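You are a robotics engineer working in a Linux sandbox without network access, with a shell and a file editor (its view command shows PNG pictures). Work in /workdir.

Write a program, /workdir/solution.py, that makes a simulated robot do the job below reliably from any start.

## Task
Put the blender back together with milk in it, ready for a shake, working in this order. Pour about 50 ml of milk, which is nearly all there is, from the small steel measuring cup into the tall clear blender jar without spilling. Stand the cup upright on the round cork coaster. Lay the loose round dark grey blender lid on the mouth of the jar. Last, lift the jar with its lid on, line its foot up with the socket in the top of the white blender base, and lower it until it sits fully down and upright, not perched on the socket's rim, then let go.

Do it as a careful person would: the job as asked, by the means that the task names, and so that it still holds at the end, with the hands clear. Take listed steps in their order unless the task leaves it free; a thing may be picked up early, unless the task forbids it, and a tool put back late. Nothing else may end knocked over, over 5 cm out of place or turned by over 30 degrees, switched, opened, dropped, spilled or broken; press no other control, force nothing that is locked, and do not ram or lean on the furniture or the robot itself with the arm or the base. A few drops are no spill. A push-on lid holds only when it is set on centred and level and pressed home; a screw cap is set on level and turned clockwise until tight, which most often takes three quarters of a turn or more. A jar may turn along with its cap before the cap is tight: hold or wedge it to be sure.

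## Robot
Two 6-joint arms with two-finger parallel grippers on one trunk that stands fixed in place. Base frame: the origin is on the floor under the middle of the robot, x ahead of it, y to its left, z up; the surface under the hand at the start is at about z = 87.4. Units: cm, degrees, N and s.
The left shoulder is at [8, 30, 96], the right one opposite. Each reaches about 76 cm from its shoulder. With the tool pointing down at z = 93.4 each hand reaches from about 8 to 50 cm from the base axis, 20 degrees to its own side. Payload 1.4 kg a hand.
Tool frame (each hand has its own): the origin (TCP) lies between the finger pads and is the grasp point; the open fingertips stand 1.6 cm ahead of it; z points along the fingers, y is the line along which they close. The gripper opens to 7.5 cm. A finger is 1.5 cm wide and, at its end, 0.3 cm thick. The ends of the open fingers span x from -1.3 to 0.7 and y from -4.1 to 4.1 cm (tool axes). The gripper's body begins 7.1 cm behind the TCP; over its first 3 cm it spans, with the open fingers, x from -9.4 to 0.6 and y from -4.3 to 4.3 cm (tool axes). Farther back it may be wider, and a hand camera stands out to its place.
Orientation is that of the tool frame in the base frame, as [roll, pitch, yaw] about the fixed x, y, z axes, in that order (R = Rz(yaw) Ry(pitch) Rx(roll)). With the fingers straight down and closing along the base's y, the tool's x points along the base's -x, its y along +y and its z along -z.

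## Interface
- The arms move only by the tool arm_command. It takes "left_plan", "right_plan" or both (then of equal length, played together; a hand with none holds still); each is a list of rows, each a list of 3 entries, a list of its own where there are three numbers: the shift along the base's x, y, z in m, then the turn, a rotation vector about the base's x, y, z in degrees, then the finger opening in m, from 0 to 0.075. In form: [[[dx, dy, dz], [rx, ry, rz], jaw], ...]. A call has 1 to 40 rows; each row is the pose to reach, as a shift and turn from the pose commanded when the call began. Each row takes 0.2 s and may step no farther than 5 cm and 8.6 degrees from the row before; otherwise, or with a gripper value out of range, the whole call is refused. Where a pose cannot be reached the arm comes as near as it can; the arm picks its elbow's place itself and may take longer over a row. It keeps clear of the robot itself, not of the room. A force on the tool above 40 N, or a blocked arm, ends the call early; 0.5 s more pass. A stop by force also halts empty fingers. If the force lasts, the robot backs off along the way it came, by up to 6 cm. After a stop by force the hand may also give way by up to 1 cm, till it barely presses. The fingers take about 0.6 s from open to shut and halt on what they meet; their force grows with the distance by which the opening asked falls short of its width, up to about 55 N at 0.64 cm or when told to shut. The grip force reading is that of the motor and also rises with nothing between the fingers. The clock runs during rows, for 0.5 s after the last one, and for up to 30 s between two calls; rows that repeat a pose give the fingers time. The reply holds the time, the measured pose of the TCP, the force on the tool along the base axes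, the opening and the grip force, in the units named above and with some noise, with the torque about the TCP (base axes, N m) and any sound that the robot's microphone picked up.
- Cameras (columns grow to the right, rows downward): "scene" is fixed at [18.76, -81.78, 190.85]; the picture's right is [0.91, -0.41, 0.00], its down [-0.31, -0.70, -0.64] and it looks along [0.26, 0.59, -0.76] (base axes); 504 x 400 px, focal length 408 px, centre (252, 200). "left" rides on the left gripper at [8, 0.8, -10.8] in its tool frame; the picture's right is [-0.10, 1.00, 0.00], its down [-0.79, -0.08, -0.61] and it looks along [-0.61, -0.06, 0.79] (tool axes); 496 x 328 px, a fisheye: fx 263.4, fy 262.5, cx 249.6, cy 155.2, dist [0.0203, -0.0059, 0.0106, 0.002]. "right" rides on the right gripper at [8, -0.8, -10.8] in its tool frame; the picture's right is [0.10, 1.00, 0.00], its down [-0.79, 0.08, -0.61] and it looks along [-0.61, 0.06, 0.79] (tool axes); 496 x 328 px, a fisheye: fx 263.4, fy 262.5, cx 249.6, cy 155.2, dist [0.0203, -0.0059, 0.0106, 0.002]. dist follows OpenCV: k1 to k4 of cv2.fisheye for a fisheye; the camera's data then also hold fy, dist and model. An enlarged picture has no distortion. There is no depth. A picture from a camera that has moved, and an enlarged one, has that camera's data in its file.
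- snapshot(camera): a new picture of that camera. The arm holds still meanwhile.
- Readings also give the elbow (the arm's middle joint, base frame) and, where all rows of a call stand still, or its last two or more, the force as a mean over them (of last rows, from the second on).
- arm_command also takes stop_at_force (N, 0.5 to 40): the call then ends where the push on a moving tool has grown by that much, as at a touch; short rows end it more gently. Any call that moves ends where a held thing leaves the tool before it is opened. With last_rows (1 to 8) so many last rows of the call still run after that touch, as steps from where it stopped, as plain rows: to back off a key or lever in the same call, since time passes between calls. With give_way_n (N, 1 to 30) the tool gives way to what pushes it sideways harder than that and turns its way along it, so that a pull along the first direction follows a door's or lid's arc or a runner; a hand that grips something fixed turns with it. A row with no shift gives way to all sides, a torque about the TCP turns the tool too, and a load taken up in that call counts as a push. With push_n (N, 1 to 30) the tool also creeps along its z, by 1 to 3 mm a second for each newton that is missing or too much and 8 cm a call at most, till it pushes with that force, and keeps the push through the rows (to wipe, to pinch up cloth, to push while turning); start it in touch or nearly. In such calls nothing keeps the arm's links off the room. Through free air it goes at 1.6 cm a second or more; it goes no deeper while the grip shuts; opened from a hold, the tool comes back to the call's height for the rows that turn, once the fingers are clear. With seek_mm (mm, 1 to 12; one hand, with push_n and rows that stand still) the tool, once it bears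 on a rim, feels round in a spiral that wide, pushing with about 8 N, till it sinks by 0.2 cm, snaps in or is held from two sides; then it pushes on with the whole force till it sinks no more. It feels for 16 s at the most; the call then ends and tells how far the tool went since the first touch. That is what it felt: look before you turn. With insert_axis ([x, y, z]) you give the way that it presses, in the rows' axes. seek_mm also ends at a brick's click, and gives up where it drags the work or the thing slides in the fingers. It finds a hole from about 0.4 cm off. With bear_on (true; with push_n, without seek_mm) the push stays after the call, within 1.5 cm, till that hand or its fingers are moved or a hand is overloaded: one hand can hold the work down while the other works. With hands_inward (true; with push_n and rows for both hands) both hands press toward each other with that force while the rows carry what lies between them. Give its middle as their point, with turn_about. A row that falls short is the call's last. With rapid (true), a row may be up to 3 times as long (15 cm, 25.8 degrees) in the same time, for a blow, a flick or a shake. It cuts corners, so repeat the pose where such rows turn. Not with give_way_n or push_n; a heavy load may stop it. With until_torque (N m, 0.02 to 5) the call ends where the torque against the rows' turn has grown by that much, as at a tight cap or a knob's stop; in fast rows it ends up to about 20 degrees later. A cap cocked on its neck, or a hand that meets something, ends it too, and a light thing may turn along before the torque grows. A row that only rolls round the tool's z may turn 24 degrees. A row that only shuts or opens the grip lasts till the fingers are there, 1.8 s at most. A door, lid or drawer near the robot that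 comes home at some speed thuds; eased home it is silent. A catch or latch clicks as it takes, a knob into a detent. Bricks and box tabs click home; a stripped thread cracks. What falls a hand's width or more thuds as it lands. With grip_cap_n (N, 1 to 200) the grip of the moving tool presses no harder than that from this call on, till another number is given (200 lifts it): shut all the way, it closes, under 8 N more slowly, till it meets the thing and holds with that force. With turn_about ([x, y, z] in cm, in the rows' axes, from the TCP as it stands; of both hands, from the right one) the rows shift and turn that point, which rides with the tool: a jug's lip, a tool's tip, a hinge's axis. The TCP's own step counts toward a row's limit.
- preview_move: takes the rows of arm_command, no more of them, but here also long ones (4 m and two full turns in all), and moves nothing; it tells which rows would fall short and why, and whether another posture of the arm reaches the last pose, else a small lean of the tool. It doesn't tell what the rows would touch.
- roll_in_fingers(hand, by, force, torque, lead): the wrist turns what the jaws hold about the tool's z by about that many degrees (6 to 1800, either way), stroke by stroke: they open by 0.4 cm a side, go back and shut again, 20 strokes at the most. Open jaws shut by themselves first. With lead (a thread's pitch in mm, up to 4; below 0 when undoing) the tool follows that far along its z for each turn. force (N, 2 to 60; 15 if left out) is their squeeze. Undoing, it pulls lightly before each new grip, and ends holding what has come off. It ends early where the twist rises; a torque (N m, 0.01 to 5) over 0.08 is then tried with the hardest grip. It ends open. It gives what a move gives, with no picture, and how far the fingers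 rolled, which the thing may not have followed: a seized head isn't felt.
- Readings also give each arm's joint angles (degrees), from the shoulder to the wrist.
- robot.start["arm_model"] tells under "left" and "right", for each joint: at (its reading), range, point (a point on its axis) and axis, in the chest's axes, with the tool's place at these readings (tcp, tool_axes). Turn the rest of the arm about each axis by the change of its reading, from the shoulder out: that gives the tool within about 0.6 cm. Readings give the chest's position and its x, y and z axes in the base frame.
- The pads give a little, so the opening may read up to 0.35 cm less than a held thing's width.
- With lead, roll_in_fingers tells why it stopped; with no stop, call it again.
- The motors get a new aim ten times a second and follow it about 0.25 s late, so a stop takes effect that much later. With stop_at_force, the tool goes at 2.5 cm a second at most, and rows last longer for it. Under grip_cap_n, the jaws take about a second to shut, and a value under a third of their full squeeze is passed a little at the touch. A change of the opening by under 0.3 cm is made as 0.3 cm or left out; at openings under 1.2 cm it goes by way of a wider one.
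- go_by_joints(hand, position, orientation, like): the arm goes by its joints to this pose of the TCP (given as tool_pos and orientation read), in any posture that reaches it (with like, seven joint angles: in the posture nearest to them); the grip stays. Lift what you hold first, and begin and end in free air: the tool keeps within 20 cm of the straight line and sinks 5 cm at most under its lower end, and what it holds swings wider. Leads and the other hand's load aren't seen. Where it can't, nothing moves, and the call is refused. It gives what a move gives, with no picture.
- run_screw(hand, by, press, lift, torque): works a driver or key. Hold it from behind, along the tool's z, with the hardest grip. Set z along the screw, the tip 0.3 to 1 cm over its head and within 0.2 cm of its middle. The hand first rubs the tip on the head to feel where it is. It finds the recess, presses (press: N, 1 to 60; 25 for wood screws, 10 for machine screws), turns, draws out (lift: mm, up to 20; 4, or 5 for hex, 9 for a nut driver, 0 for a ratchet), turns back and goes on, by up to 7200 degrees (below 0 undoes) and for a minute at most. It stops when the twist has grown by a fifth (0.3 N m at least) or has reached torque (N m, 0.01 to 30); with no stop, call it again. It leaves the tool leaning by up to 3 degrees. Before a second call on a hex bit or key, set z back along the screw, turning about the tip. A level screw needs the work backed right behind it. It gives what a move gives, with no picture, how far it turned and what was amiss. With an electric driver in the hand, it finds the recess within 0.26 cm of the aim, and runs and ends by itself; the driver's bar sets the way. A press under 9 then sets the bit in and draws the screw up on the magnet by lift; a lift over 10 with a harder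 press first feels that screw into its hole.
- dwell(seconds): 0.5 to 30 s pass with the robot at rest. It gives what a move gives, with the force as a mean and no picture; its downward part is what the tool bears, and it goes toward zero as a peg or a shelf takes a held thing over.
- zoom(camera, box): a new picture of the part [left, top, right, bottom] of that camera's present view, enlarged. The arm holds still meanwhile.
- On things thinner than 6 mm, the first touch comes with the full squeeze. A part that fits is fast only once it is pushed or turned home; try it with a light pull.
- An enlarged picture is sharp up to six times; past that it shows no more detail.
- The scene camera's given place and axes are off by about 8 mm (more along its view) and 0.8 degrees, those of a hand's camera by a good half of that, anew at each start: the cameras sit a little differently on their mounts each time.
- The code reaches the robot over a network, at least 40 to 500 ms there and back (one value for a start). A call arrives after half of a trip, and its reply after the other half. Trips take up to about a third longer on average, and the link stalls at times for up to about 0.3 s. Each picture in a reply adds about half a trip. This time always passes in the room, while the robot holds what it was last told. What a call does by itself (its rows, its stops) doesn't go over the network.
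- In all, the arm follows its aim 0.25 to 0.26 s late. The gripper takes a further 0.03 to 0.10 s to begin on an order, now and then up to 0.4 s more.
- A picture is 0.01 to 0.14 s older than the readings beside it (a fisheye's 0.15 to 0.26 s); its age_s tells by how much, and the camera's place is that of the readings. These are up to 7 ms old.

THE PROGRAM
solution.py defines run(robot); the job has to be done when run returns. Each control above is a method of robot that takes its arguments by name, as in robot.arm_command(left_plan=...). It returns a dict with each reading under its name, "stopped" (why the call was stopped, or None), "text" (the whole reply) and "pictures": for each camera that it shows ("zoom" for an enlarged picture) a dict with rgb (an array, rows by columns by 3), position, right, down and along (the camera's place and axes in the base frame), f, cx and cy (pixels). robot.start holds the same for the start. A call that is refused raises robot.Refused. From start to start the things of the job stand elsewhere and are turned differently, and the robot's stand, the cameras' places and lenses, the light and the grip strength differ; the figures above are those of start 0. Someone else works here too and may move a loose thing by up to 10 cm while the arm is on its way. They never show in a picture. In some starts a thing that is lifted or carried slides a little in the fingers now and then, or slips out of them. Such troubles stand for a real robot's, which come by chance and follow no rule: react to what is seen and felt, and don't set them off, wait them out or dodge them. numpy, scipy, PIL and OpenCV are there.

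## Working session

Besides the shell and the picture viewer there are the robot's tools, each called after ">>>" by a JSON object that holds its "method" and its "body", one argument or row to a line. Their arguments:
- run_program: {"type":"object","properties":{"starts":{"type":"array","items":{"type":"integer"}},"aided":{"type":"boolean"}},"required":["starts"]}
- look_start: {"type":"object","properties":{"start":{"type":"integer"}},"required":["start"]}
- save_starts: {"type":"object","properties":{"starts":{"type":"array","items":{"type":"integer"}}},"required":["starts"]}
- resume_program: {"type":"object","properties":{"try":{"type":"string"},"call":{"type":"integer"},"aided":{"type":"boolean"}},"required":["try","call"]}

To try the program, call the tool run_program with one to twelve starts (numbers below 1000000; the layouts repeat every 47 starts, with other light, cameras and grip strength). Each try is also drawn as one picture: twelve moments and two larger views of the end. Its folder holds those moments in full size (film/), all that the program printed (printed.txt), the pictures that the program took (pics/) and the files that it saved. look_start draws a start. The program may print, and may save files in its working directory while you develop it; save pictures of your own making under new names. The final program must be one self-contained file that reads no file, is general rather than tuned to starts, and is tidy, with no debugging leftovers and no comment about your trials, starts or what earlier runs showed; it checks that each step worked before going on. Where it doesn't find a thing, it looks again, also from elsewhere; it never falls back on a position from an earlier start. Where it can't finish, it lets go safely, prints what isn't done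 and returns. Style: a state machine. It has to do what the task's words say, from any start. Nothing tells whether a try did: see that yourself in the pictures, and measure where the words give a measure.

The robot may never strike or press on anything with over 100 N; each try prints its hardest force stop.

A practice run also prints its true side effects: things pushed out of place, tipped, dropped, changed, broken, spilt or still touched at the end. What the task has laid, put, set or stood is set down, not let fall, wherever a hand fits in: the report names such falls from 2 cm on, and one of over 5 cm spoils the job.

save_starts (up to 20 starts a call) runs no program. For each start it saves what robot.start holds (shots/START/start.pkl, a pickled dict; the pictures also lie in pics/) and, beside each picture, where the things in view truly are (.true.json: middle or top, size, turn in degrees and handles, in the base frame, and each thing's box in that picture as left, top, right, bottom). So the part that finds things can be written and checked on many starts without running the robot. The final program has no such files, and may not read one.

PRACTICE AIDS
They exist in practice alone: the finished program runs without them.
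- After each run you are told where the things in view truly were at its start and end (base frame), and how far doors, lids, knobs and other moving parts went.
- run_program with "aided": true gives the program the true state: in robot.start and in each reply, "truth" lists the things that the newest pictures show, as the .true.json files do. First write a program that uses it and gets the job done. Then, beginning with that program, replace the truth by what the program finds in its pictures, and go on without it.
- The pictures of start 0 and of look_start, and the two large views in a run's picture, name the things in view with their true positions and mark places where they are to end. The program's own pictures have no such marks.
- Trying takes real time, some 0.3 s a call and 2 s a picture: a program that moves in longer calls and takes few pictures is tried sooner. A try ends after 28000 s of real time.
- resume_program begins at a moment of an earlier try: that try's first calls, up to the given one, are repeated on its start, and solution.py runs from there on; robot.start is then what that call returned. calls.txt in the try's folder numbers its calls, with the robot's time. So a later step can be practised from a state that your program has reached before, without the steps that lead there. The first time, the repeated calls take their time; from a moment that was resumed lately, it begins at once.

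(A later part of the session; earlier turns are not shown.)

```bash
cd /workdir && grep -v refine runs/035_start8/log.txt | cut -c1-200 | sed 's/  */ /g'
```

```text
 516 #386 == take_jar real 7 cpu 1 pics 0
 516 #387 plan closed jar 1.2 right b-59/l100/z14 None
 533 #398 closed 1.58
 536 #402 held closed jar (44.13,-8.54,92.83 h-90.9 t1.4) d [-0.26 -0.22 -0.21] [-0.6 0.4 0.3] [0.56 0.23] w 1.58 TRUE [44.1, -11.4, 103.9] y89.0 t2 z92.6 L1
 541 #403 == seat_jar real 56 cpu 7 pics 7
 554 #416 aim+ [ -2.24 30.44 -47.65 16.19 5.85 -1.14] q+ [ -1.78 31.06 -48.32 17.09 7.06 -2.2 ] err [ 0.1 0.07 -0.63 0.85 0.55 -0.53] creep [-0.01 0.05 -0.35 0.3 -0.31 -0.02] miss [
 562 #420 aim+ [ 87.78 58.47 -65.48 -30.71 -8.68 -20.64] q+ [ 87.7 57.87 -64.9 -30.21 -8.56 -20.18] err [ 0.28 -0.11 -0.06 -0.06 -0.37 0.46] creep [ 0.01 0.01 -0.02 0. 0.01 0.01] miss [
 562 #423 helper True [ 0.56 -0.14 -0.48] eye [ 46. 15. 112.] base (76.68,-15.77,91.40 h0.0 t0.0) [0.51 0.01] L2
 562 #426 held closed jar (76.45,-16.14,109.58 h-135.1 t2.8) d [-0.1 -0.12 -0.79] [-1.2 1.8 0.4] [0.63 0.32] w 1.58 TRUE [74.8, -18.5, 121.0] y45.0 t2 z109.6 L3
 570 #428 aim+ [-0.05 -3.13 8.41 -7.8 0.45 1.37] q+ [-0.08 -1.09 7.37 -6.7 0.05 1.68] err [-0.03 1.55 -0.44 0.48 -0.04 0.4 ] creep [ 0.02 0.05 -0.13 0.17 0.12 -0.02] miss [ 0.68 0.13 
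 572 #430 aim+ [ 0.14 -1.52 0.44 -0.51 0.18 -0.96] q+ [ 0.03 -1.76 0.86 -0.79 0.1 -0.56] err [-0. -0.21 0.42 -0.31 0.06 -0.16] creep [ 0.04 -0. 0.33 -0.42 -0.06 0.02] miss [-0.06 -0.04 
 572 #433 held closed jar (76.73,-15.80,109.20 h-135.4 t0.1) d [ 0.09 0.05 -0.19] [ 0.2 0. -0.3] [0.67 0.35] w 1.58 TRUE [74.5, -18.6, 120.6] y44.0 t1 z109.5 L4
 579 #435 aim+ [-0.23 -0.4 1.72 -1.24 -0.97 0.28] q+ [-0.04 -0.35 1.13 -0.7 -0.34 -0.02] err [ 0.07 0.06 -0.6 0.54 0.14 -0.08] creep [ 0.04 0.05 0.01 -0.06 0.14 -0.01] miss [-0.04 0.03 
 582 #437 aim+ [-0.07 -0.06 0.6 -0.54 -0.13 0.4 ] q+ [-0.06 -0.16 1.03 -0.65 -0.26 0.06] err [ 0.01 -0.1 0.43 -0.11 -0.12 -0.02] creep [-0.01 -0.01 0.01 -0. -0.01 0. ] miss [-0. 0.04 
 584 #439 aim+ [-0.01 0.5 -1.07 0.54 0.59 0.04] q+ [-0.09 0.08 -0.17 0.07 0.03 0.16] err [-0.08 -0.02 0.26 -0.04 -0.09 0.14] creep [ 0. -0.03 0.06 -0.13 0. -0.01] miss [ 0.03 -0.05 
 586 #441 aim+ [ 0.38 0.1 -0.26 0.16 0.11 -0.7 ] q+ [ 0.14 0.03 -0.23 0.13 0.03 -0.14] err [ 0.07 0.01 0.03 0.09 -0.06 0. ] creep [-0.02 0.03 -0.06 -0.03 -0.03 -0.13] miss [ 0.01 0.09 
 589 #443 aim+ [-0.33 -0.07 -0.03 -0.45 0.06 0. ] q+ [-0.12 -0.03 -0.08 -0.33 0.28 -0.07] err [-0.05 -0.01 -0.05 -0.24 0.22 -0.07] creep [ 0.06 -0.01 0.02 -0.12 0.16 -0.03] miss [-0.02 -0.13 
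 589 #446 held closed jar (76.72,-15.73,108.83 h-135.1 t0.2) d [-0.05 0.18 -0.05] [-0. 0. 0.2] [0.67 0.35] w 1.58 TRUE [74.5, -18.6, 120.3] y45.0 t1 z109.1 L5
 596 #448 aim+ [-0.14 -1.41 7.29 -5.62 -0.71 0.41] q+ [-0.1 -1.02 6.27 -6.17 -0.59 -0.01] err [ 0.01 -0.02 -0.4 -0.75 -0.37 -0.09] creep [-0.03 -0.08 0.24 -0.16 -0.13 0.01] miss [-0.01 0.1 
 596 #451 held closed jar (76.94,-15.73,107.30 h-134.5 t1.2) d [ 0.05 -0.11 -0. ] [-0.4 -0.1 0.1] [0.66 0.34] w 1.58 TRUE [74.5, -18.5, 118.8] y45.0 t2 z107.4 L6
 603 #453 aim+ [ 0.44 1.42 -7.19 6.31 0.8 0.57] q+ [ 0.2 0.15 -5.62 5.15 0.24 0.39] err [ 0.12 -0.8 0.55 -1.35 -0.43 -0.02] creep [ 0. -0. -0.08 0.09 0. -0. ] miss [-0.31 0.19 
 603 #456 held closed jar (76.82,-15.62,109.91 h-134.6 t1.8) d [ 0.14 -0.15 0.03] [-0. -0.2 -0.1] [0.65 0.32] w 1.58 TRUE [74.2, -18.5, 121.3] y45.0 t2 z109.9 L7
 610 #458 aim+ [ 0.01 0.68 -0.6 1.82 0.45 0.1 ] q+ [ 0.03 0.17 -0.68 1.98 0.52 0.09] err [ 0.03 -0.52 -0.07 0.19 0.07 -0.02] creep [-0. -0.02 0.1 -0.17 0. 0.01] miss [-0.25 -0.03 
 612 #460 aim+ [-0.14 0.51 0.37 -0.75 -0.33 0.01] q+ [-0.03 0.22 0.02 -0.01 -0.02 0.05] err [ 0. -0.3 -0.06 0.18 0.04 0.03] creep [-0.01 -0.01 0.01 -0. -0.01 0. ] miss [-0.14 -0.03 
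 615 #462 aim+ [-0.01 0.29 0.3 -0.18 -0.21 -0.16] q+ [ 0.02 0.48 -0.1 0.11 0.02 -0.02] err [ 0.03 0.19 -0.16 0.29 0.06 0.01] creep [-0.01 0.04 -0.14 0.19 -0.02 -0.01] miss [ 0.07 0.03 
 617 #464 aim+ [-0.13 -0.69 0.26 -0.3 -0.12 -0.04] q+ [-0.07 -0.03 0.06 -0.12 -0.07 0. ] err [-0.04 0.15 -0.1 0.17 -0.01 0.01] creep [-0. 0.03 -0.05 0.02 -0. 0. ] miss [ 0.07 -0.03 
 620 #466 aim+ [ 0.21 -0.15 0.1 -0.17 0.04 -0.06] q+ [ 0.13 -0.06 0.12 -0.06 0.13 -0.01] err [0.09 0.09 0.02 0.11 0.13 0.01] creep [ 0.02 0.02 0.03 -0.06 0.02 -0. ] miss [ 0.03 0.08 -0.16]
 620 #469 held closed jar (76.58,-15.65,108.46 h-134.8 t0.5) d [-0.08 0.04 -0.05] [0.2 0.3 0.2] [0.65 0.3 ] w 1.58 TRUE [74.4, -18.6, 120.0] y45.0 t0 z109.0 L8
 626 #471 aim+ [ 0.06 -0.1 0.24 -0.76 0.46 -0.72] q+ [-0.03 0.08 -0. -0.47 0.04 -0.38] err [-0.05 0.18 -0.24 0.28 -0.06 -0.03] creep [ 0.1 0.09 -0.06 -0.14 0.08 -0.22] miss [ 0.07 -0.03 
 629 #473 aim+ [ 0.05 -0.18 0.24 -0.28 0.15 0.16] q+ [ 0.02 -0.2 0.57 -0.55 -0.07 0.03] err [-0.02 -0.02 0.33 -0.28 -0.13 0. ] creep [ 0.03 -0.1 0.11 -0.02 0.03 -0.01] miss [ 0.03 0.01 
 632 #475 aim+ [ 0.02 0.1 -0.97 0.83 0.13 -0.02] q+ [-0.01 0.04 -0.11 0.07 -0.01 0. ] err [-0.04 0.02 0.22 -0.21 -0.14 0.01] creep [ 0.01 0.04 -0.06 0.02 0.01 -0. ] miss [ 0.04 0. 
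 634 #477 aim+ [ 0.04 -0.08 -0.22 0.2 0.14 -0.03] q+ [ 0.11 0.1 -0.25 0.12 0.5 -0.09] err [ 0.07 0.12 -0.03 -0.09 0.36 -0.08] creep [-0.04 0.04 -0.08 -0.06 -0.04 0.02] miss [ 0.02 -0.02 
 637 #479 aim+ [-0.35 -0.13 0.15 0.09 -0.85 0.4 ] q+ [-0.19 0.01 -0.06 0.05 -0.49 0.02] err [-0.12 0.13 -0.09 -0.04 -0.13 -0.06] creep [ 0.01 0.01 -0.04 0.03 0.01 -0. ] miss [ 0.07 -0.1 
 637 #482 held closed jar (76.49,-15.80,108.80 h-135.1 t0.4) d [-0.26 0.09 0.16] [ 0.4 0.2 -0.1] [0.67 0.26] w 1.58 TRUE [74.4, -18.6, 120.2] y45.0 t0 z109.1 L9
 643 #484 aim+ [ 0.34 0.83 -0.17 -1.18 -0.07 -0.75] q+ [ 0.17 0.04 -0.21 0. -0.24 -0.12] err [ 0.1 -0.3 -0.16 0.62 -0.17 0.21] creep [ 0.02 0.03 -0.14 0.11 0.12 -0. ] miss [-0.14 0.15 
 646 #486 aim+ [-0.45 0.29 0.79 -0.62 0.67 -0.22] q+ [-0.24 0.04 0.04 -0.52 0.63 -0.33] err [-0.14 -0.26 -0.12 0.1 0.46 -0.12] creep [-0.02 0.04 -0.01 -0.13 0.08 -0.01] miss [-0.15 -0.32 
 648 #488 aim+ [ 0.5 0.26 0.13 -0.1 -0.94 0.6 ] q+ [ 0.26 0.17 0.04 -0.38 -0.43 0.09] err [ 0.13 -0.09 -0.08 -0.28 0.03 -0.03] creep [ 0.01 0.02 0.04 -0.06 0.01 -0. ] miss [-0.06 0.12 
 651 #490 aim+ [-0.49 0.09 0.08 0.85 -0.03 0.11] q+ [-0.23 0.05 0.14 -0.11 -0.23 -0.05] err [-0.1 -0.04 0.05 -0.39 -0.2 -0.08] creep [ 0.02 0.03 0.06 -0.09 0.12 -0. ] miss [ 0.01 -0.07 
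 653 #492 aim+ [ 0.46 0.04 -0.26 0.39 0.7 0.08] q+ [ 0.22 0.1 -0.26 0.58 0.12 0.05] err [ 0.11 0.06 -0.21 0.19 -0.08 -0.03] creep [-0.03 0.06 -0.1 0.15 -0.13 0.02] miss [0.01 0.15 0.
 653 #495 held closed jar (76.89,-15.72,108.51 h-134.6 t0.5) d [ 0.24 -0.11 -0.2 ] [-0.5 -0.2 0.2] [0.65 0.27] w 1.58 TRUE [74.5, -18.6, 120.1] y45.0 t1 z109.0 L10
 660 #497 aim+ [ 0.02 -0.96 0.4 0.52 0.53 0.49] q+ [-0.01 -0.1 0.23 0.52 0.25 0.71] err [-0.03 0.37 0.04 -0. -0.29 0.24] creep [-0.01 -0. -0.02 0.11 -0.01 -0.01] miss [ 0.2 0.1 
 663 #499 aim+ [ 0.03 -0.36 -0.21 0. 0.27 -0.81] q+ [ 0.03 -0.05 0.14 -0.11 0.6 -0.27] err [ 0. 0.32 0.18 -0.12 0.32 -0.03] creep [-0.05 0.01 -0.06 0.05 0.05 -0.01] miss [ 0.14 -0.06 
 665 #501 aim+ [-0.01 -0.31 -0.65 0.11 -0.81 0.14] q+ [ 0.08 -0.01 -0.12 0.21 -0.22 -0.05] err [ 0.09 0.3 0.06 0.09 0.1 -0.08] creep [-0.03 -0.05 0.13 -0.21 -0.13 -0.05] miss [ 0.13 0.09 
 668 #503 aim+ [-0.43 -0.3 -0.06 -0.46 -0.1 0.4 ] q+ [-0.29 0. -0.2 0.05 -0.38 0.12] err [-0.21 0.31 -0.14 0.14 -0.28 0.04] creep [-0.01 -0.02 -0.04 0.06 -0.01 0. ] miss [ 0.17 -0.13 
 670 #505 aim+ [ 0.56 -0.3 0.71 -0.34 0.77 -0.22] q+ [ 0.25 -0.17 0.24 -0.17 0.15 0. ] err [ 0.04 0.13 0.1 -0.03 -0.13 0.04] creep [-0.03 -0.05 0.02 0.03 -0.13 0.01] miss [ 0.08 0.1 
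 673 #507 aim+ [-0.21 -1.14 6.64 -5.64 0.13 -0.22] q+ [-0.05 -1.34 5.92 -5.69 0.35 -0.02] err [-0.01 -0.19 -0.65 -0.06 0.22 0.02] creep [-0.01 0.01 0.08 -0.08 -0.01 0. ] miss [-0.13 -0.1 
 673 #510 held closed jar (76.61,-15.65,107.65 h-135.1 t1.4) d [-0.19 0.18 0.24] [ 0.8 -0. 0.1] [0.65 0.29] w 1.58 TRUE [74.2, -18.7, 118.9] y45.0 t1 z107.7 L11
 680 #512 aim+ [ 0.22 1.99 -7.61 5.83 -0.13 -1. ] q+ [ 0.12 0.37 -6.39 4.92 -0.06 -0.84] err [ 0.05 -1.32 -0.06 -0.39 0.18 0.07] creep [ 0.01 -0.04 -0.22 0.25 0.01 -0. ] miss [-0.65 -0.11 
 680 #515 held closed jar (76.77,-15.91,110.39 h-135.3 t1.9) d [ 0.29 -0.13 -0.22] [-0.9 -0.1 -0.2] [0.64 0.27] w 1.58 TRUE [73.9, -18.8, 122.0] y44.0 t2 z110.6 L12
 687 #517 aim+ [ 0.08 1.67 -1.11 1.55 -0.01 1.46] q+ [ 0.07 1.57 -0.9 1.54 0.12 0.65] err [-0.01 -0.12 0.21 0.01 0.13 -0.23] creep [ 0. -0.02 -0.02 0.04 0. -0. ] miss [-0.05 -0.07 
 689 #519 aim+ [ 0.01 0.12 -0.21 -0.04 -0.51 0.24] q+ [ 0.1 0.18 -0.26 0.03 0.01 0.1 ] err [ 0.09 0.05 -0.05 0.04 0.14 -0.13] creep [ 0.01 0.01 -0.04 0.03 0.01 -0. ] miss [-0. 0.06 
 689 #522 held closed jar (76.78,-15.43,108.76 h-135.1 t0.6) d [-0.19 0.01 0.12] [ 0.6 0.2 -0. ] [0.65 0.22] w 1.58 TRUE [74.5, -18.4, 120.3] y45.0 t0 z109.2 L13
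 696 #524 aim+ [ 0.02 0.34 -0.12 -1.19 -0.2 -1.13] q+ [-0.03 0.08 -0.07 -0.03 -0.23 -0.02] err [-0.05 -0.27 0.05 0.63 -0.03 0.52] creep [-0.03 -0.03 0.02 0.02 -0.13 0.03] miss [-0.1 -0.03 
 698 #526 aim+ [ 0.05 0.26 -0.05 -0.63 0.12 -0.54] q+ [ 0.03 0.34 -0.31 -0.22 -0.12 -0.61] err [-0.02 0.07 -0.26 0.41 -0.15 -0.09] creep [ 0. 0.01 -0.03 0.03 0. 0. ] miss [ 0.02 0.02 
 698 #529 held closed jar (76.91,-15.46,108.50 h-134.4 t0.8) d [-0.02 0.02 -0.13] [-0.5 0.2 0.5] [0.63 0.2 ] w 1.58 TRUE [74.6, -18.3, 120.1] y45.0 t1 z109.0 L14
 705 #531 aim+ [ 0.09 -0.79 1.32 -0.8 1.2 1. ] q+ [ 0.19 -0.11 0.44 -1. 1. 0.05] err [ 0.1 0.19 -0.25 -0.21 0.18 -0.35] creep [-0. 0.01 0.05 -0.06 -0. 0. ] miss [0.03 0.05 0.
 708 #533 aim+ [-0.46 -1.24 6.99 -5.5 -0.67 0.36] q+ [-0.28 -0.46 6.43 -7.62 -0.22 0.52] err [-0.18 0.78 -0.58 -2.12 -0.04 0.17] creep [-0.06 0.04 -0.02 0.09 0.04 0.01] miss [ 0.3 -0.13 
 708 #536 held closed jar (77.35,-15.20,107.43 h-135.1 t1.8) d [-0.41 0.27 0.15] [ 0.6 0.6 -0. ] [0.6 0.24] w 1.58 TRUE [75.0, -18.3, 118.8] y45.0 t2 z107.3 L15
 715 #538 aim+ [-0.2 2.07 -7.27 4.87 -0.42 -1.32] q+ [-0.18 0.68 -5.23 4.78 -0.57 -0.8 ] err [-0.16 -0.13 0.84 -1.66 -0.19 0.1 ] creep [ 0.03 0. -0.1 0.09 0.13 -0.01] miss [ 0.02 -0.13 
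 715 #541 held closed jar (77.57,-15.52,109.00 h-134.9 t2.0) d [0.33 0.01 0.04] [-0. -1. 0.1] [0.67 0.21] w 1.58 TRUE [74.9, -18.4, 120.4] y45.0 t2 z109.0 L16
 722 #543 aim+ [-0.36 -2.44 1.97 2.82 -0.16 0.81] q+ [-0.28 -0.31 0.56 2.43 0.03 0.2 ] err [ 0.08 1.67 -0.76 -0.35 0.21 -0.07] creep [-0.01 -0.02 0.07 -0.06 -0.01 0. ] miss [ 0.67 0.15 
 724 #545 aim+ [-0.08 -1.64 0.77 0.34 -0.21 0.08] q+ [-0.19 -1.98 1.02 1.35 -0.47 0.21] err [-0.11 -0.3 0.26 1. -0.26 0.14] creep [-0.05 -0.04 0.08 -0.05 0.05 -0.01] miss [-0.09 -0.06 
 727 #547 aim+ [ 0.47 0.8 -0.9 -1.58 0.75 -0.69] q+ [ 0.25 0.09 -0.26 0.02 0.64 -0.13] err [ 0.15 -0.22 -0.01 1.02 0.38 0.01] creep [ 0.05 -0.01 -0. -0.1 0.15 -0.03] miss [-0.14 0.04 
 730 #549 aim+ [-0.51 0.21 0.03 -1.04 -0.88 -0.01] q+ [-0.33 0. -0.05 -1.17 -0.83 -0.04] err [-0.18 -0.22 -0.06 -0.15 -0.44 -0.03] creep [-0.01 -0.03 0.02 0.01 -0.01 0. ] miss [-0.06 -0.1 
 732 #551 aim+ [0.54 0.21 0.29 0.72 0.93 0.13] q+ [ 0.27 0.01 -0. 0.05 0.56 -0.11] err [ 0.09 -0.21 -0.06 -0.1 0.12 -0.13] creep [ 0.01 0.01 -0.04 0.03 0.01 -0. ] miss [-0.12 0.04 0.32]
 732 #554 held closed jar (76.39,-16.27,108.97 h-135.4 t0.1) d [ 0.04 -0.23 -0.08] [-0.1 0.3 -0.4] [0.67 0.25] w 1.58 TRUE [74.1, -19.2, 120.5] y45.0 t0 z109.4 L17
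 739 #556 aim+ [-0.06 -0.43 1.12 -1.14 -0.91 0.69] q+ [ 0. -0.03 0.17 -0.09 -0.46 0.34] err [ 0.02 0.06 -0.58 0.49 -0.04 0.11] creep [-0. -0. 0.11 0. -0. 0.02] miss [-0.02 0.03 
 742 #558 aim+ [-0.08 -0.22 0.58 -0.49 0.21 -0.57] q+ [ 0.02 -0.03 1.02 -1.2 0.22 -0.04] err [ 0.03 0.03 0.44 -0.71 0.17 0.07] creep [ 0.03 0.03 -0.03 -0. 0.13 -0.01] miss [ 0.03 0. 
 744 #560 aim+ [-0.17 -0.03 -1.08 1.28 -0.34 -0.19] q+ [-0.1 -0.1 0.05 0.07 -0.21 -0.17] err [-0.06 -0.07 0.49 -0.64 -0.04 -0.09] creep [-0.02 -0.1 0.15 -0.15 -0.02 0.01] miss [ 0.01 -0.07 
 746 #562 aim+ [ 0.31 0.33 -0.49 0.65 0.2 0.47] q+ [ 0.16 0.11 -0.41 0.69 -0.04 -0.01] err [ 0.1 0.05 0.08 0.05 -0.08 -0.1 ] creep [ 0.03 0.02 -0.06 0.03 0.03 -0.01] miss [ 0.02 0.13 
 749 #564 aim+ [-0.46 -0.23 -0.08 -0.23 0.38 0.3 ] q+ [-0.31 -0.08 -0.09 0.26 -0.1 0.18] err [-0.21 -0.04 -0.01 0.3 -0.17 0.08] creep [-0.04 -0.06 0.06 0.01 -0.14 0.01] miss [ 0.01 -0.19 
 749 #567 held closed jar (75.93,-16.04,108.72 h-134.3 t1.0) d [-0.42 0.21 0.11] [0.2 0.7 0.7] [0.64 0.23] w 1.58 TRUE [74.0, -18.9, 120.1] y45.0 t0 z109.0 L18
 756 #569 aim+ [ 0.67 0.83 1.18 -2.53 0.85 -1.24] q+ [ 0.34 0.02 0.14 -2.16 0.81 -0.45] err [ 0.04 -0.4 -0.41 -0.02 -0.04 0.21] creep [ 0. -0.01 0.06 -0.05 0. 0. ] miss [-0.22 0.03 
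 758 #571 aim+ [-0.19 0.39 0.4 0.13 0.04 -0.23] q+ [-0.02 0.22 0.44 -0.21 0.44 -0.37] err [ 0.02 -0.18 0.03 -0.23 0.4 -0.16] creep [ 0.12 0.08 0.04 -0.13 0.12 -0.03] miss [-0.12 -0.12 
 761 #573 aim+ [-0.08 0.18 -0.15 0.71 -0.88 0.72] q+ [-0.01 0.11 -0.14 0.42 -0.59 0.2 ] err [ 0.01 -0.07 -0.11 0.19 -0.19 0.04] creep [-0.04 0. 0.04 -0.04 -0.04 0.01] miss [-0.03 0.06 
 763 #575 aim+ [-0.05 0.07 0.23 -0.74 0.68 -0.2 ] q+ [-0.05 0.06 0.18 -0.13 0.35 0.01] err [-0.04 -0.01 0.06 0.05 0.16 0.05] creep [ 0.03 -0.01 -0. 0.01 0.02 -0.01] miss [-0.01 -0.09 
 766 #577 aim+ [ 0.22 0.01 -0.32 -0.05 -0.66 -0.27] q+ [ 0.17 0.1 -0.01 -0.1 -0.03 -0.02] err [ 0.13 0.08 0.06 -0.04 0.13 0.04] creep [ 0.04 0.06 -0.02 -0.05 0.14 -0.03] miss [ 0.02 0.12 
 766 #580 held closed jar (76.56,-16.06,108.50 h-135.4 t0.2) d [ 0.17 -0.12 -0.07] [ 0.1 -0.1 -0.4] [0.61 0.21] w 1.58 TRUE [74.3, -19.0, 120.0] y44.0 t1 z108.9 L19
 773 #582 aim+ [-0.38 -0.83 -0.09 0.98 -0.51 -0.05] q+ [-0.25 -0.05 0.03 0.78 -0.76 -0.07] err [-0.14 0.29 0.05 0.36 -0.23 -0.07] creep [ 0.02 0.02 0.04 -0.07 -0.28 -0.03] miss [ 0.16 -0.07 
 776 #584 aim+ [ 0.5 -0.29 -0.24 -0.93 0.73 0.34] q+ [ 0.28 -0.05 0.04 -0.17 0.39 0.05] err [ 0.15 0.24 0.09 0.19 0.15 -0.02] creep [ 0.01 0.03 -0.05 0.02 0.01 -0. ] miss [ 0.09 0.14 
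 778 #586 aim+ [-0.51 -0.24 -0.2 -0.2 -0.65 0.1 ] q+ [-0.28 -0.03 -0.02 -0.04 -0.58 0.02] err [-0.14 0.21 0.07 0.14 -0.43 0. ] creep [ 0.02 0.04 -0.08 0.03 0.12 -0.03] miss [ 0.14 -0.02 
 781 #588 aim+ [ 0.5 -0.21 -0.07 -0.15 0.92 0.01] q+ [ 0.33 0.02 -0.16 -0.16 0.83 0.02] err [ 0.19 0.23 -0.08 -0.01 0.4 0.02] creep [ 0.06 0.02 -0.1 0.09 -0.04 0.01] miss [ 0.05 0.12 
 783 #590 aim+ [-0.55 -0.23 0.42 0.07 -0.89 -0.08] q+ [-0.32 -0.09 0.08 0.01 -0.52 0. ] err [-0.13 0.14 -0.01 -0. -0.12 0.02] creep [-0.04 -0.04 0.03 0.02 -0.14 0.03] miss [ 0.08 -0.1 
 786 #592 aim+ [ 0.49 -0.95 6.63 -5.57 0.59 -0.1 ] q+ [ 0.28 -0.98 5.96 -6.89 0.27 -0.02] err [ 0.15 -0.02 -0.37 -1.38 0.15 -0. ] creep [ 0.01 0.04 0.03 0.04 0.11 -0. ] miss [-0.07 0.12 
 786 #595 held closed jar (76.63,-15.93,107.72 h-134.9 t1.8) d [-0.1 -0.07 0.09] [ 0.1 -0. 0.1] [0.66 0.26] w 1.58 TRUE [74.1, -18.8, 119.0] y45.0 t2 z107.6 L20
 793 #597 aim+ [ 0.15 1.64 -7.31 6.08 0.28 -0.51] q+ [-0.01 0.18 -5.85 5.91 -0.12 -0.13] err [-0.01 -0.98 0.46 -0.98 -0.23 0.03] creep [-0.04 -0.01 0.03 -0.01 -0.14 0.01] miss [-0.41 -0.03 
 793 #600 held closed jar (76.49,-16.02,109.88 h-134.5 t1.8) d [ 0.19 -0.01 -0.12] [-0.4 -0.3 0.3] [0.67 0.21] w 1.58 TRUE [73.8, -18.9, 121.3] y45.0 t2 z110.0 L21
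 800 #602 aim+ [-0.27 2.48 -3.5 2.86 0.55 0.89] q+ [-0.07 2.11 -3.34 2.27 0.84 0.08] err [-0.02 -0.41 0.16 -0.57 0.29 -0.25] creep [-0.03 0.02 -0.24 0.25 0.18 0.08] miss [-0.2 -0.15 
 802 #604 aim+ [ 0.1 0.4 -0.16 0.58 -0.77 0.25] q+ [ 0.07 0.39 -0.68 0.91 -0.51 0.27] err [ 0.05 -0.02 -0.52 0.34 -0.22 0.02] creep [-0.02 0.04 0.01 -0.04 -0.02 0. ] miss [-0.04 0.11 
 805 #606 aim+ [-0.23 0.02 1.16 -0.9 0.71 -0.11] q+ [-0.13 0.21 0.06 0.04 0.47 0.03] err [-0.08 0.19 -0.46 0.38 0.25 0.05] creep [ 0. 0.02 -0.13 0.21 -0. -0. ] miss [ 0.04 -0.15 
 807 #608 aim+ [ 0.41 -0.69 0.46 -0.39 -0.74 -0.25] q+ [ 0.22 -0.09 0.65 -0.36 -0.48 -0.01] err [ 0.14 0.1 0.19 0.02 -0.23 0.04] creep [ 0.01 0.03 -0.06 0.12 0.01 -0. ] miss [ 0.07 0.24 
 810 #610 aim+ [-0.5 -0.09 -0.83 -0.03 0.72 -0.2 ] q+ [-0.25 0.1 -0.2 0.08 0.25 -0.06] err [-0.11 0.2 -0.01 0.1 0.02 -0.02] creep [ 0.01 0.04 -0.09 0.15 0.01 -0. ] miss [ 0.1 -0.11 
 810 #613 held closed jar (76.72,-15.88,108.43 h-134.8 t0.8) d [-0.31 0.33 0.02] [0.2 0.5 0.3] [0.64 0.19] w 1.58 TRUE [74.7, -18.7, 119.9] y45.0 t1 z108.8 L22
 816 #615 aim+ [-0.11 0.19 0.92 -1.22 -0.07 -0.41] q+ [-0.03 -0.08 0.43 -1.27 0.14 -0.27] err [ 0.08 -0.12 0.15 -0.06 0.15 0.02] creep [ 0.03 0.05 -0.02 -0.03 0.13 -0.01] miss [-0.06 0.04 
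 816 #618 held closed jar (76.71,-16.05,108.83 h-135.0 t0.5) d [-0.24 -0.04 0.09] [0. 0.5 0.1] [0.69 0.2 ] w 1.58 TRUE [74.7, -18.8, 120.2] y45.0 t0 z109.1 L23
 824 #620 aim+ [-0.02 0.61 0.46 -1.3 -0.27 -0.18] q+ [-0.09 0.08 0.34 -0.74 -0.19 -0.06] err [-0.07 -0.19 -0.12 0.55 -0.14 0.12] creep [-0.01 -0.03 0.03 0.01 -0.01 0. ] miss [-0.07 -0.05 
 826 #622 aim+ [ 0.34 0.19 0.12 -0.55 0.39 -0.12] q+ [ 0.13 0.08 -0.05 0.03 0.02 -0.1 ] err [ 0.06 -0.11 -0.18 0.57 -0.12 0.02] creep [ 0.01 0.02 0.04 -0.06 0.01 -0. ] miss [-0.05 0.09 
 828 #624 aim+ [-0.31 0.11 0.17 -0.58 0.12 -0.01] q+ [-0.16 0.24 0.35 -1.19 0.24 0. ] err [-0.1 0.13 0.17 -0.62 0.11 0.02] creep [-0.03 0.13 0.11 -0.24 -0.03 0.01] miss [ 0.07 -0.14 
 831 #626 aim+ [ 0.44 -0.63 -0.81 1.18 -0.55 -0.02] q+ [ 0.28 -0. -0.09 0.14 -0.03 -0.12] err [ 0.18 0.13 0.09 -0.48 0.08 -0.1 ] creep [ 0. 0.01 -0.06 0.05 0. 0. ] miss [ 0.04 0.18 
 833 #628 aim+ [-0.54 -0.12 -0.09 0.48 -0.13 0.51] q+ [-0.36 -0.14 0.25 -0.2 -0.36 0.01] err [-0.18 -0.02 0.34 -0.68 -0.28 -0.09] creep [-0.05 -0.01 0.14 -0.12 -0.14 0.01] miss [ 0.05 -0.14 
 833 #631 held closed jar (76.97,-16.20,108.81 h-134.9 t0.3) d [-0.13 0.02 0.08] [0.3 0.1 0.1] [0.65 0.19] w 1.58 TRUE [75.0, -19.0, 120.0] y45.0 t1 z108.9 L24
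 840 #633 aim+ [ 0.62 0.77 -0.42 0.25 0.82 -0.72] q+ [ 0.32 0.24 -0.4 0.63 0.51 -0.07] err [ 0.06 -0.03 0.02 0.39 0.18 0.24] creep [ 0.02 -0.03 0.11 -0.18 0.02 0.02] miss [-0.02 0.03 
 843 #635 aim+ [-0.28 0.03 -0.02 -0.95 -0.68 -0.25] q+ [-0.04 -0.02 -0.13 -0.06 -0.09 -0.54] err [ 0.02 -0.05 -0.11 0.32 0.09 -0.3 ] creep [ 0. -0.01 0.03 -0.03 0. 0. ] miss [-0.04 -0.03 
 846 #637 aim+ [-0.09 -1.31 7.16 -5.9 -0.08 0.87] q+ [-0.15 -0.22 5.44 -7.5 -0.19 0.59] err [-0.13 0.59 -1.09 -1.6 -0.1 0.29] creep [ 0.03 0.01 0.1 -0.21 0.03 -0.01] miss [ 0.17 -0.07 
 846 #640 held closed jar (77.72,-16.25,107.70 h-135.1 t2.2) d [ 0.05 -0.28 -0.04] [-0.4 -0.1 -0.2] [0.67 0.23] w 1.58 TRUE [75.2, -19.0, 118.9] y45.0 t3 z107.3 L25
 853 #642 aim+ [ 0.44 1.38 -7.27 6.52 0.52 0.45] q+ [ 0.23 0.26 -5.76 7.5 0.06 0.25] err [-0.04 -0.04 -0.21 -0.05 -0.15 0.11] creep [-0.03 -0.03 -0.12 0.16 -0.13 0.03] miss [-0.02 -0. 
 853 #645 held closed jar (77.12,-16.08,108.88 h-134.7 t0.3) d [ 0.09 -0.05 -0.12] [0. 0. 0.2] [0.67 0.2 ] w 1.58 TRUE [74.9, -18.9, 120.3] y45.0 t1 z109.1 L26
 860 #647 aim+ [ 1.02 -2.04 3.25 -1.46 1.28 -1.03] q+ [ 0.92 -0.41 2.45 -1.1 0.91 -0.14] err [-0.1 1.16 -0.16 -0.18 -0.33 0.32] creep [-0.01 0.01 0.04 0.06 -0.11 0.03] miss [ 0.54 0.11 
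 862 #649 aim+ [ 0.1 -1.13 0.16 0.74 0.31 -0.32] q+ [ 0.22 -0.75 0.09 0.49 0.69 -0.37] err [ 0.13 0.4 -0.06 0.31 0.35 -0.05] creep [ 0.03 -0. 0.1 -0.13 0.02 -0.08] miss [ 0.14 0.08 
 865 #651 aim+ [-0.49 -0.4 0.06 -0.88 -0.85 0.26] q+ [-0.26 -0.39 -0.05 -0.19 -0.37 -0.07] err [-0.13 0.02 -0.12 0.13 -0.01 -0.12] creep [-0.02 0.01 -0. -0.01 0.08 0. ] miss [ 0.01 -0.15 
 867 #653 aim+ [ 0.49 -0.02 0.12 -0.13 0.06 0.48] q+ [ 0.3 -0.14 0.1 0.07 0.01 0.08] err [ 0.17 -0.12 -0.02 0.2 -0.01 -0.04] creep [ 0.01 0.01 -0.01 0.1 -0.09 0. ] miss [-0.07 0.18 
 870 #655 aim+ [-0.53 0.59 0.02 -0.2 0.03 0.04] q+ [-0.26 0.04 0.19 -0.44 0.04 -0.02] err [-0.09 -0.08 0.17 -0.25 0.03 -0.06] creep [-0.02 -0.04 0.17 -0.13 -0.02 0.01] miss [-0.02 -0.12 
 870 #658 held closed jar (76.24,-15.49,108.92 h-135.1 t0.2) d [-0.17 0.12 0.17] [ 0.1 -0. 0. ] [0.68 0.18] w 1.58 TRUE [74.2, -18.0, 120.1] y45.0 t1 z109.0 L27
 876 #660 aim+ [-0.06 0.5 -1.13 0.77 -0.23 0.03] q+ [-0.09 0.15 -0.47 0.62 -0.09 -0.01] err [-0.03 -0.33 0.02 0.42 0.08 -0.05] creep [-0.01 0.01 -0.12 0.1 -0.01 0. ] miss [-0.15 -0.09 
 879 #662 aim+ [ 0.16 0.33 -0.02 -0.98 -0.07 0.05] q+ [ 0.12 -0.01 0.02 -0.8 0.02 0.03] err [ 0.09 -0.35 0.04 -0.38 0.1 -0.02] creep [-0.08 0.08 -0.13 0.06 -0.08 0.02] miss [-0.18 0.04 
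 881 #664 aim+ [-0.22 0.34 -0.04 0.95 -0.09 0.01] q+ [-0.09 -0.02 0.03 0.07 -0.1 -0.05] err [-0. -0.37 0.08 -0.31 0. -0.07] creep [ 0. 0.01 -0.03 0.03 0. 0. ] miss [-0.17 -0.04 
 884 #666 aim+ [ 0. 0.36 -0.08 0.32 0.01 0.06] q+ [-0.02 0.12 -0.06 0.3 -0. 0.15] err [-0.02 -0.25 0.02 -0.01 -0. 0.08] creep [ 0.01 0.02 -0.13 0.33 0.01 0.03] miss [-0.11 -0.04 
 886 #668 aim+ [ 0.1 0.24 -0.02 0.02 0.01 -0.43] q+ [ 0.01 0.02 0.04 0.04 -0.09 0. ] err [-0.01 -0.22 0.06 0.03 -0.09 0.09] creep [ 0.05 0.06 -0.12 0.15 0.05 -0.01] miss [-0.09 0. 
 886 #671 held closed jar (76.27,-15.45,108.96 h-134.8 t0.1) d [-0.05 -0.02 0.04] [-0. 0.1 0.1] [0.66 0.19] w 1.58 TRUE [74.3, -18.1, 120.2] y45.0 t0 z109.1 L28
 893 #673 aim+ [ 0.24 0.3 -0.02 -0.78 0.68 -0.34] q+ [ 0.12 0.36 -0.14 -0.13 0.21 -0.03] err [ 0.07 0.05 -0.12 0.09 0.02 0.08] creep [-0.01 0. 0.09 -0.21 0.08 -0.03] miss [0.01 0.08 0.
 896 #675 aim+ [-0.34 -1.29 6.97 -5.57 -0.12 -0.09] q+ [-0.15 -0.25 5.65 -7.72 0.13 -0.06] err [-0.09 0.54 -0.7 -2.15 0.15 0.03] creep [ 0.01 0.02 0.19 -0.2 -0.09 0.03] miss [ 0.14 -0.11 
 896 #678 held closed jar (77.39,-15.12,107.66 h-134.9 t3.1) d [ 0.29 0.35 -0. ] [ 0.6 -0.6 0.3] [0.61 0.22] w 1.56 TRUE [74.6, -18.1, 118.8] y45.0 t2 z107.3 L29
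 903 #680 aim+ [-0.05 0.9 -7.13 7.14 0.17 -0.66] q+ [-0.05 0.29 -5.49 8.51 0.29 -0.74] err [-0.09 0.44 0.31 -0.21 0.37 -0.1 ] creep [-0.06 -0.09 0.06 -0.16 -0.16 0.02] miss [ 0.2 -0.17 
 903 #680 PRINT seat_jar: the jar's foot does not enter the socket
 903 #680 == recover real 573 cpu 114 pics 96
 905 #682 aim+ [0. 0.01 0.01 0.09 0.04 0.13] q+ [-0.02 0.01 -0.14 0.13 -0.02 0.01] err [-0.02 0.01 -0.14 0.13 -0.02 0.01] creep [-0.07 0.01 -0.12 0.11 -0.07 0.02] miss [ 0. -0.02 0.05]
 908 #684 aim+ [ 0.11 1.82 -8.67 6.87 0.02 -0.01] q+ [ 0.07 1.56 -8.65 6.53 0.04 -0.17] err [ 0.04 -0.27 0.05 -0.35 0.02 -0.16] creep [-0.01 0.01 -0.06 0.15 -0.01 -0.01] miss [-0.14 0.01 
 909 #686 == take_jar real 579 cpu 114 pics 97
 909 #686 plan closed jar 0.6 right b-59/l100/z14 None
 910 #687 == seat_jar real 580 cpu 114 pics 97
 917 #690 aim+ [-87.84 -58.84 65.94 30.96 9.06 21.4 ] q+ [-87.44 -58.55 65.37 30.73 9.26 21.33] err [ 0.03 -0.21 0.08 0.33 0.7 0.5 ] creep [ 0.02 -0.13 0.12 0.01 0.14 0.11] miss [
 920 #693 aim+ [-0.46 -0.23 1.93 -1.74 -1.26 0.95] q+ [-0.24 -0.08 0.89 -0.38 -0.88 0.56] err [ 0.13 -0.04 -0.4 0.79 -0.09 0.18] creep [-0.03 -0.05 0.42 -0.06 -0.12 0.01] miss [-0.06 0.17 
 927 #697 aim+ [ 88.11 41.14 -47.52 -30.26 -12.73 23.11] q+ [ 87.68 40.57 -46.66 -29.75 -12.43 23. ] err [-0.07 -0.07 0.22 -0.05 -0.2 -0.11] creep [-0.05 -0.06 0.11 -0.15 -0.1 -0.07] miss [
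 927 #700 helper True [ 0.31 0.08 -0.03] eye [ 33. 10. 114.] base (76.68,-15.77,91.40 h0.0 t0.0) [0.58 0.47] L30
 927 #703 held closed jar (76.31,-15.85,110.26 h-134.8 t1.5) d [-0.2 -0.31 -0.18] [-0.9 0.9 -0.1] [0.66 0.21] w 1.56 TRUE [74.4, -18.3, 121.6] y45.0 t1 z110.3 L31
 935 #705 aim+ [-0.08 -1.36 5.3 -5.41 0.77 0.66] q+ [-0.13 -0.15 5.61 -4.97 0.24 0.69] err [-0.05 0.88 0.29 0.41 -0.03 0.08] creep [-0. 0.03 -0.02 -0.01 -0. 0. ] miss [ 0.44 0.04 
 937 #707 aim+ [ 0.24 -0.87 -0.93 -0.44 0.02 -0.4 ] q+ [ 0.09 -0.1 -0.04 -0.5 -0.02 -0.08] err [ 0.04 0.78 0.25 -0.09 -0.05 -0. ] creep [ 0.01 0.03 -0.01 -0.11 0.01 0.02] miss [ 0.38 0.13 
 940 #709 aim+ [-0.2 -0.77 -0.25 0.41 0.04 0.02] q+ [-0.17 -1.07 -0.09 -0.03 -0.07 0.01] err [-0.13 -0.29 0.15 -0.12 -0.12 0.01] creep [-0.14 0. -0.15 0.06 -0.14 0.03] miss [-0.1 -0.14 
 942 #711 aim+ [ 0.46 0.78 -0.15 0.34 0.12 -0.05] q+ [ 0.2 0.06 -0.18 0.03 0. -0. ] err [ 0.07 -0.23 -0.03 -0.09 -0.12 0.01] creep [ 0. -0.01 -0.08 0.09 0. -0. ] miss [-0.11 0.09 
 945 #713 aim+ [-0.36 0.23 0.15 0.1 0.12 -0.03] q+ [-0.15 0.01 -0.12 0.11 0.32 -0.23] err [-0.08 -0.22 -0.15 0.02 0.2 -0.22] creep [ 0.03 -0.04 0.07 -0.02 -0.07 0.02] miss [-0.13 -0.19 
 945 #716 held closed jar (76.63,-15.88,109.77 h-135.2 t0.5) d [-0.03 0.13 0. ] [ 0.3 -0.2 0.1] [0.68 0.24] w 1.58 TRUE [74.4, -18.6, 121.1] y44.0 t0 z110.0 L32
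 952 #718 aim+ [ 0.18 0.05 2.34 -1.99 -0.73 -0.24] q+ [ 0.08 -0.07 1.33 -1.94 -0.65 -0.21] err [ 0.05 -0.13 -0.49 -0.51 -0.41 -0.15] creep [-0.07 0.09 -0.19 0.2 0.03 -0. ] miss [-0.09 0.13 
 954 #720 aim+ [-0.23 0.12 0.49 1.09 0.9 0.71] q+ [-0.1 0.12 0.14 0.52 0.86 0.43] err [-0.05 -0.01 -0.35 0.01 0.45 0.28] creep [ 0.01 -0.02 0.04 -0.02 0.01 -0. ] miss [-0.06 -0.17 
 957 #722 aim+ [ 0.24 0.01 0.35 -0.05 -0.93 -0.87] q+ [ 0.16 -0.13 0.65 0.03 -0.68 -0.37] err [ 0.11 -0.14 0.3 0.04 -0.23 -0.09] creep [ 0.01 0.03 -0.05 0.12 0.01 0. ] miss [-0.03 0.17 
 959 #724 aim+ [-0.33 0.14 -0.94 -0.21 0.73 0.47] q+ [-0.2 0.04 -0.08 0.04 0.51 0.02] err [-0.09 -0.1 0.23 0.08 0.27 -0.07] creep [ 0.04 0.07 -0.09 -0. 0.14 -0.04] miss [-0.04 -0.19 
 962 #726 aim+ [ 0.44 0.1 -0.23 -0.41 -0.76 0.26] q+ [ 0.28 0.08 -0.15 -0.17 -0.31 0.12] err [ 0.2 -0.02 0.07 -0.09 -0.03 0.05] creep [-0.01 -0.05 0.03 0.03 -0.1 0.03] miss [-0.02 0.23 
 962 #729 held closed jar (76.67,-15.53,108.40 h-135.0 t0.7) d [ 0.03 -0.04 -0.32] [-0.2 0.8 -0.2] [0.65 0.19] w 1.58 TRUE [74.5, -18.5, 120.0] y45.0 t0 z109.0 L33
 969 #731 aim+ [-0.62 -1.14 1.88 -1.34 -0.27 0.07] q+ [-0.32 -0.16 0.91 -0.89 -0.11 0.13] err [-0.05 0.49 -0.34 0.41 0.17 0.07] creep [-0.04 0.05 0.13 -0.09 0.06 -0.01] miss [ 0.19 -0.06 
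 971 #733 aim+ [ 0.27 -0.48 0.34 -0.42 -0.16 -0.35] q+ [ 0.06 -0.22 0.54 -0.42 -0.54 -0.02] err [ 0.01 0.26 0.2 -0.01 -0.37 0.05] creep [-0.02 -0.02 0.08 -0.15 0.08 0. ] miss [ 0.16 0.15 
 974 #735 aim+ [-0.05 -0.26 -0.84 0.05 0.86 -0.25] q+ [-0.05 -0.02 -0.17 -0.02 0.45 0.01] err [-0.04 0.25 0.04 -0.03 0.07 0.06] creep [ 0. -0.01 0.08 -0.18 -0. -0. ] miss [ 0.11 -0.04 
 976 #737 aim+ [ 0.22 -0.24 -0.04 0.15 -0.37 -0.14] q+ [ 0.14 -0.19 -0.17 0.07 -0.06 0. ] err [ 0.1 0.05 -0.14 0.04 0.02 0.06] creep [-0.05 0. -0.1 -0. -0.04 0.01] miss [0. 0.12 0.
 978 #739 aim+ [-0.45 -0.05 0.68 -0.19 -0.09 -0.07] q+ [-0.26 -0.18 0.24 -0.06 -0.16 -0.01] err [-0.16 -0.13 0.1 -0.02 -0.14 0.05] creep [-0.01 -0.03 -0.01 0.03 -0.01 0. ] miss [-0.03 -0.14 
 978 #742 held closed jar (76.53,-15.71,108.90 h-134.3 t0.1) d [-0.15 0.2 0.12] [-0. -0.1 0.7] [0.69 0.24] w 1.58 TRUE [74.3, -18.5, 120.3] y45.0 t0 z109.2 L34
 985 #744 aim+ [ 0.58 0.96 -0.94 -0.06 1.22 -0.27] q+ [ 0.3 0.03 -0.17 -0.1 1.04 -0.56] err [ 0.08 -0.43 0.23 -0.05 0.14 -0.29] creep [ 0.01 -0.04 -0.02 0.05 0. -0.03] miss [-0.2 -0.01 
 988 #746 aim+ [-0.38 0.43 -0.23 0.22 -0.63 0.86] q+ [-0.12 0.04 -0.01 -0.15 0. 0.22] err [-0.05 -0.39 0.22 -0.19 0.14 -0.08] creep [ 0.03 0.01 -0. -0.12 0.13 -0.02] miss [-0.17 -0.13 
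 990 #748 aim+ [ 0.23 0.38 -0.22 0.58 -0.13 0.07] q+ [ 0.08 0.09 -0.42 0.26 -0.21 0.08] err [ 0.04 -0.3 -0.19 0.07 -0.06 0.01] creep [ 0.01 0.02 -0.07 0.05 0.01 -0. ] miss [-0.15 0.03 
 993 #750 aim+ [-0.19 0.3 0.83 -0.35 0.32 -0.05] q+ [-0.13 0.02 0.04 0.02 0.09 0.18] err [-0.1 -0.28 -0.15 0.09 0.02 0.19] creep [ 0. -0.02 0.02 0.01 0. -0. ] miss [-0.13 -0.13 
 995 #752 aim+ [ 0.37 0.28 0.15 -0.35 -0.11 -0.73] q+ [ 0.16 0.08 0.24 -0.63 -0.17 -0.25] err [ 0.07 -0.2 0.09 -0.54 -0.15 -0.07] creep [-0. 0.01 0.09 -0.09 -0.1 0.03] miss [-0.09 0.09 
 995 #755 held closed jar (77.05,-15.83,109.17 h-135.3 t1.3) d [ 0.34 -0.18 0.03] [ 0.2 -0.7 -0.5] [0.65 0.27] w 1.58 TRUE [74.4, -18.8, 120.6] y44.0 t1 z109.4 L35
1002 #757 aim+ [-0.14 -0.27 -1.13 2.54 -0.46 0.75] q+ [-0.01 0.11 -0.37 2.47 -0.37 0.27] err [ 0.01 0.17 0.12 0.52 -0.05 0.07] creep [-0.03 -0.01 -0.01 0.02 -0.13 0.01] miss [ 0.1 0.05 
1005 #759 aim+ [-0.06 -0.44 -0.12 -1.09 0.26 -0.34] q+ [-0.07 -0.02 0.08 -0.26 0.12 -0.02] err [-0.06 0.15 0.2 0.26 0.07 0.05] creep [ 0. -0.02 0.12 -0.2 -0. -0. ] miss [ 0.09 -0.07 
1007 #761 aim+ [ 0.22 -0.14 -0.2 -0.27 -0.29 -0.26] q+ [ 0.16 -0.01 -0.54 -0.29 -0.05 -0.1 ] err [ 0.1 0.13 -0.35 -0.03 0.02 -0.05] creep [-0.02 -0. 0. 0.02 -0.12 0.03] miss [0.02 0.11 0.
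1010 #763 aim+ [-0.46 -0.13 0.99 0.15 -0.02 0.26] q+ [-0.26 -0.05 0.16 -0.12 -0.27 -0.03] err [-0.16 0.08 -0.18 -0.15 -0.25 -0.09] creep [-0.01 0.02 -0.06 0.14 -0.01 0.01] miss [ 0.05 -0.12 
1012 #765 aim+ [ 0.52 -0.08 0.18 0.59 0.74 0.38] q+ [ 0.3 0.04 -0.02 -0.01 0.7 0.05] err [ 0.14 0.12 -0.2 -0.16 0.45 -0.04] creep [ 0.01 0.03 0.01 -0.03 0.01 -0. ] miss [-0.01 0.03 
1015 #767 aim+ [-0.5 -0.92 6.5 -5.91 -0.94 0.03] q+ [-0.28 -0.68 6.33 -6.48 -0.74 0.4 ] err [-0.15 0.24 -0.18 -1.13 -0.29 0.36] creep [-0.08 0.03 0.13 -0.03 -0.07 0.05] miss [ 0.11 -0.04 
1015 #770 held closed jar (77.14,-15.54,106.92 h-134.8 t1.4) d [ 0.09 0.12 -0.13] [-0.3 -0.2 -0. ] [0.64 0.25] w 1.58 TRUE [74.4, -18.5, 118.5] y45.0 t1 z107.3 L36
1022 #772 aim+ [-0.25 -0.41 4.45 -3.69 -0.14 0.5 ] q+ [-0.19 -0.19 4.55 -4.09 -0.12 0.59] err [-0.09 0.47 -0.09 -1.53 -0.25 0.47] creep [-0.01 -0.01 0.34 -0.32 -0.01 0.03] miss [0.19 0.03 0.
1025 #774 aim+ [ 0. 3.23 2.53 11.01 0.05 -3.63] q+ [ 0.02 0.18 0.48 0.75 -0.42 -0.42] err [ 0.02 0.18 0.48 0.75 -0.42 -0.42] creep [0. 0. 0. 0. 0. 0.] miss [ 0.11 0.13 -0.89]
1025 #777 held closed jar (77.09,-15.49,104.24 h-134.7 t0.6) d [0.25 0.09 0.39] [ 0.2 -0.8 -0.3] [0.57 0.34] w 1.56 TRUE [74.4, -18.5, 115.9] y45.0 t1 z104.8 L37
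1036 #781 == inspect real 737 cpu 142 pics 125
1047 #788 see_askew closed jar True (76.73,-15.56,104.62 h-134.7 t0.6) d [-0.36 -0.07 -0.28] [0.6] TRUE [74.5, -18.4, 115.9] y45.0 t0 z104.9 L40
1047 #788 PRINT The blender is ready.
```

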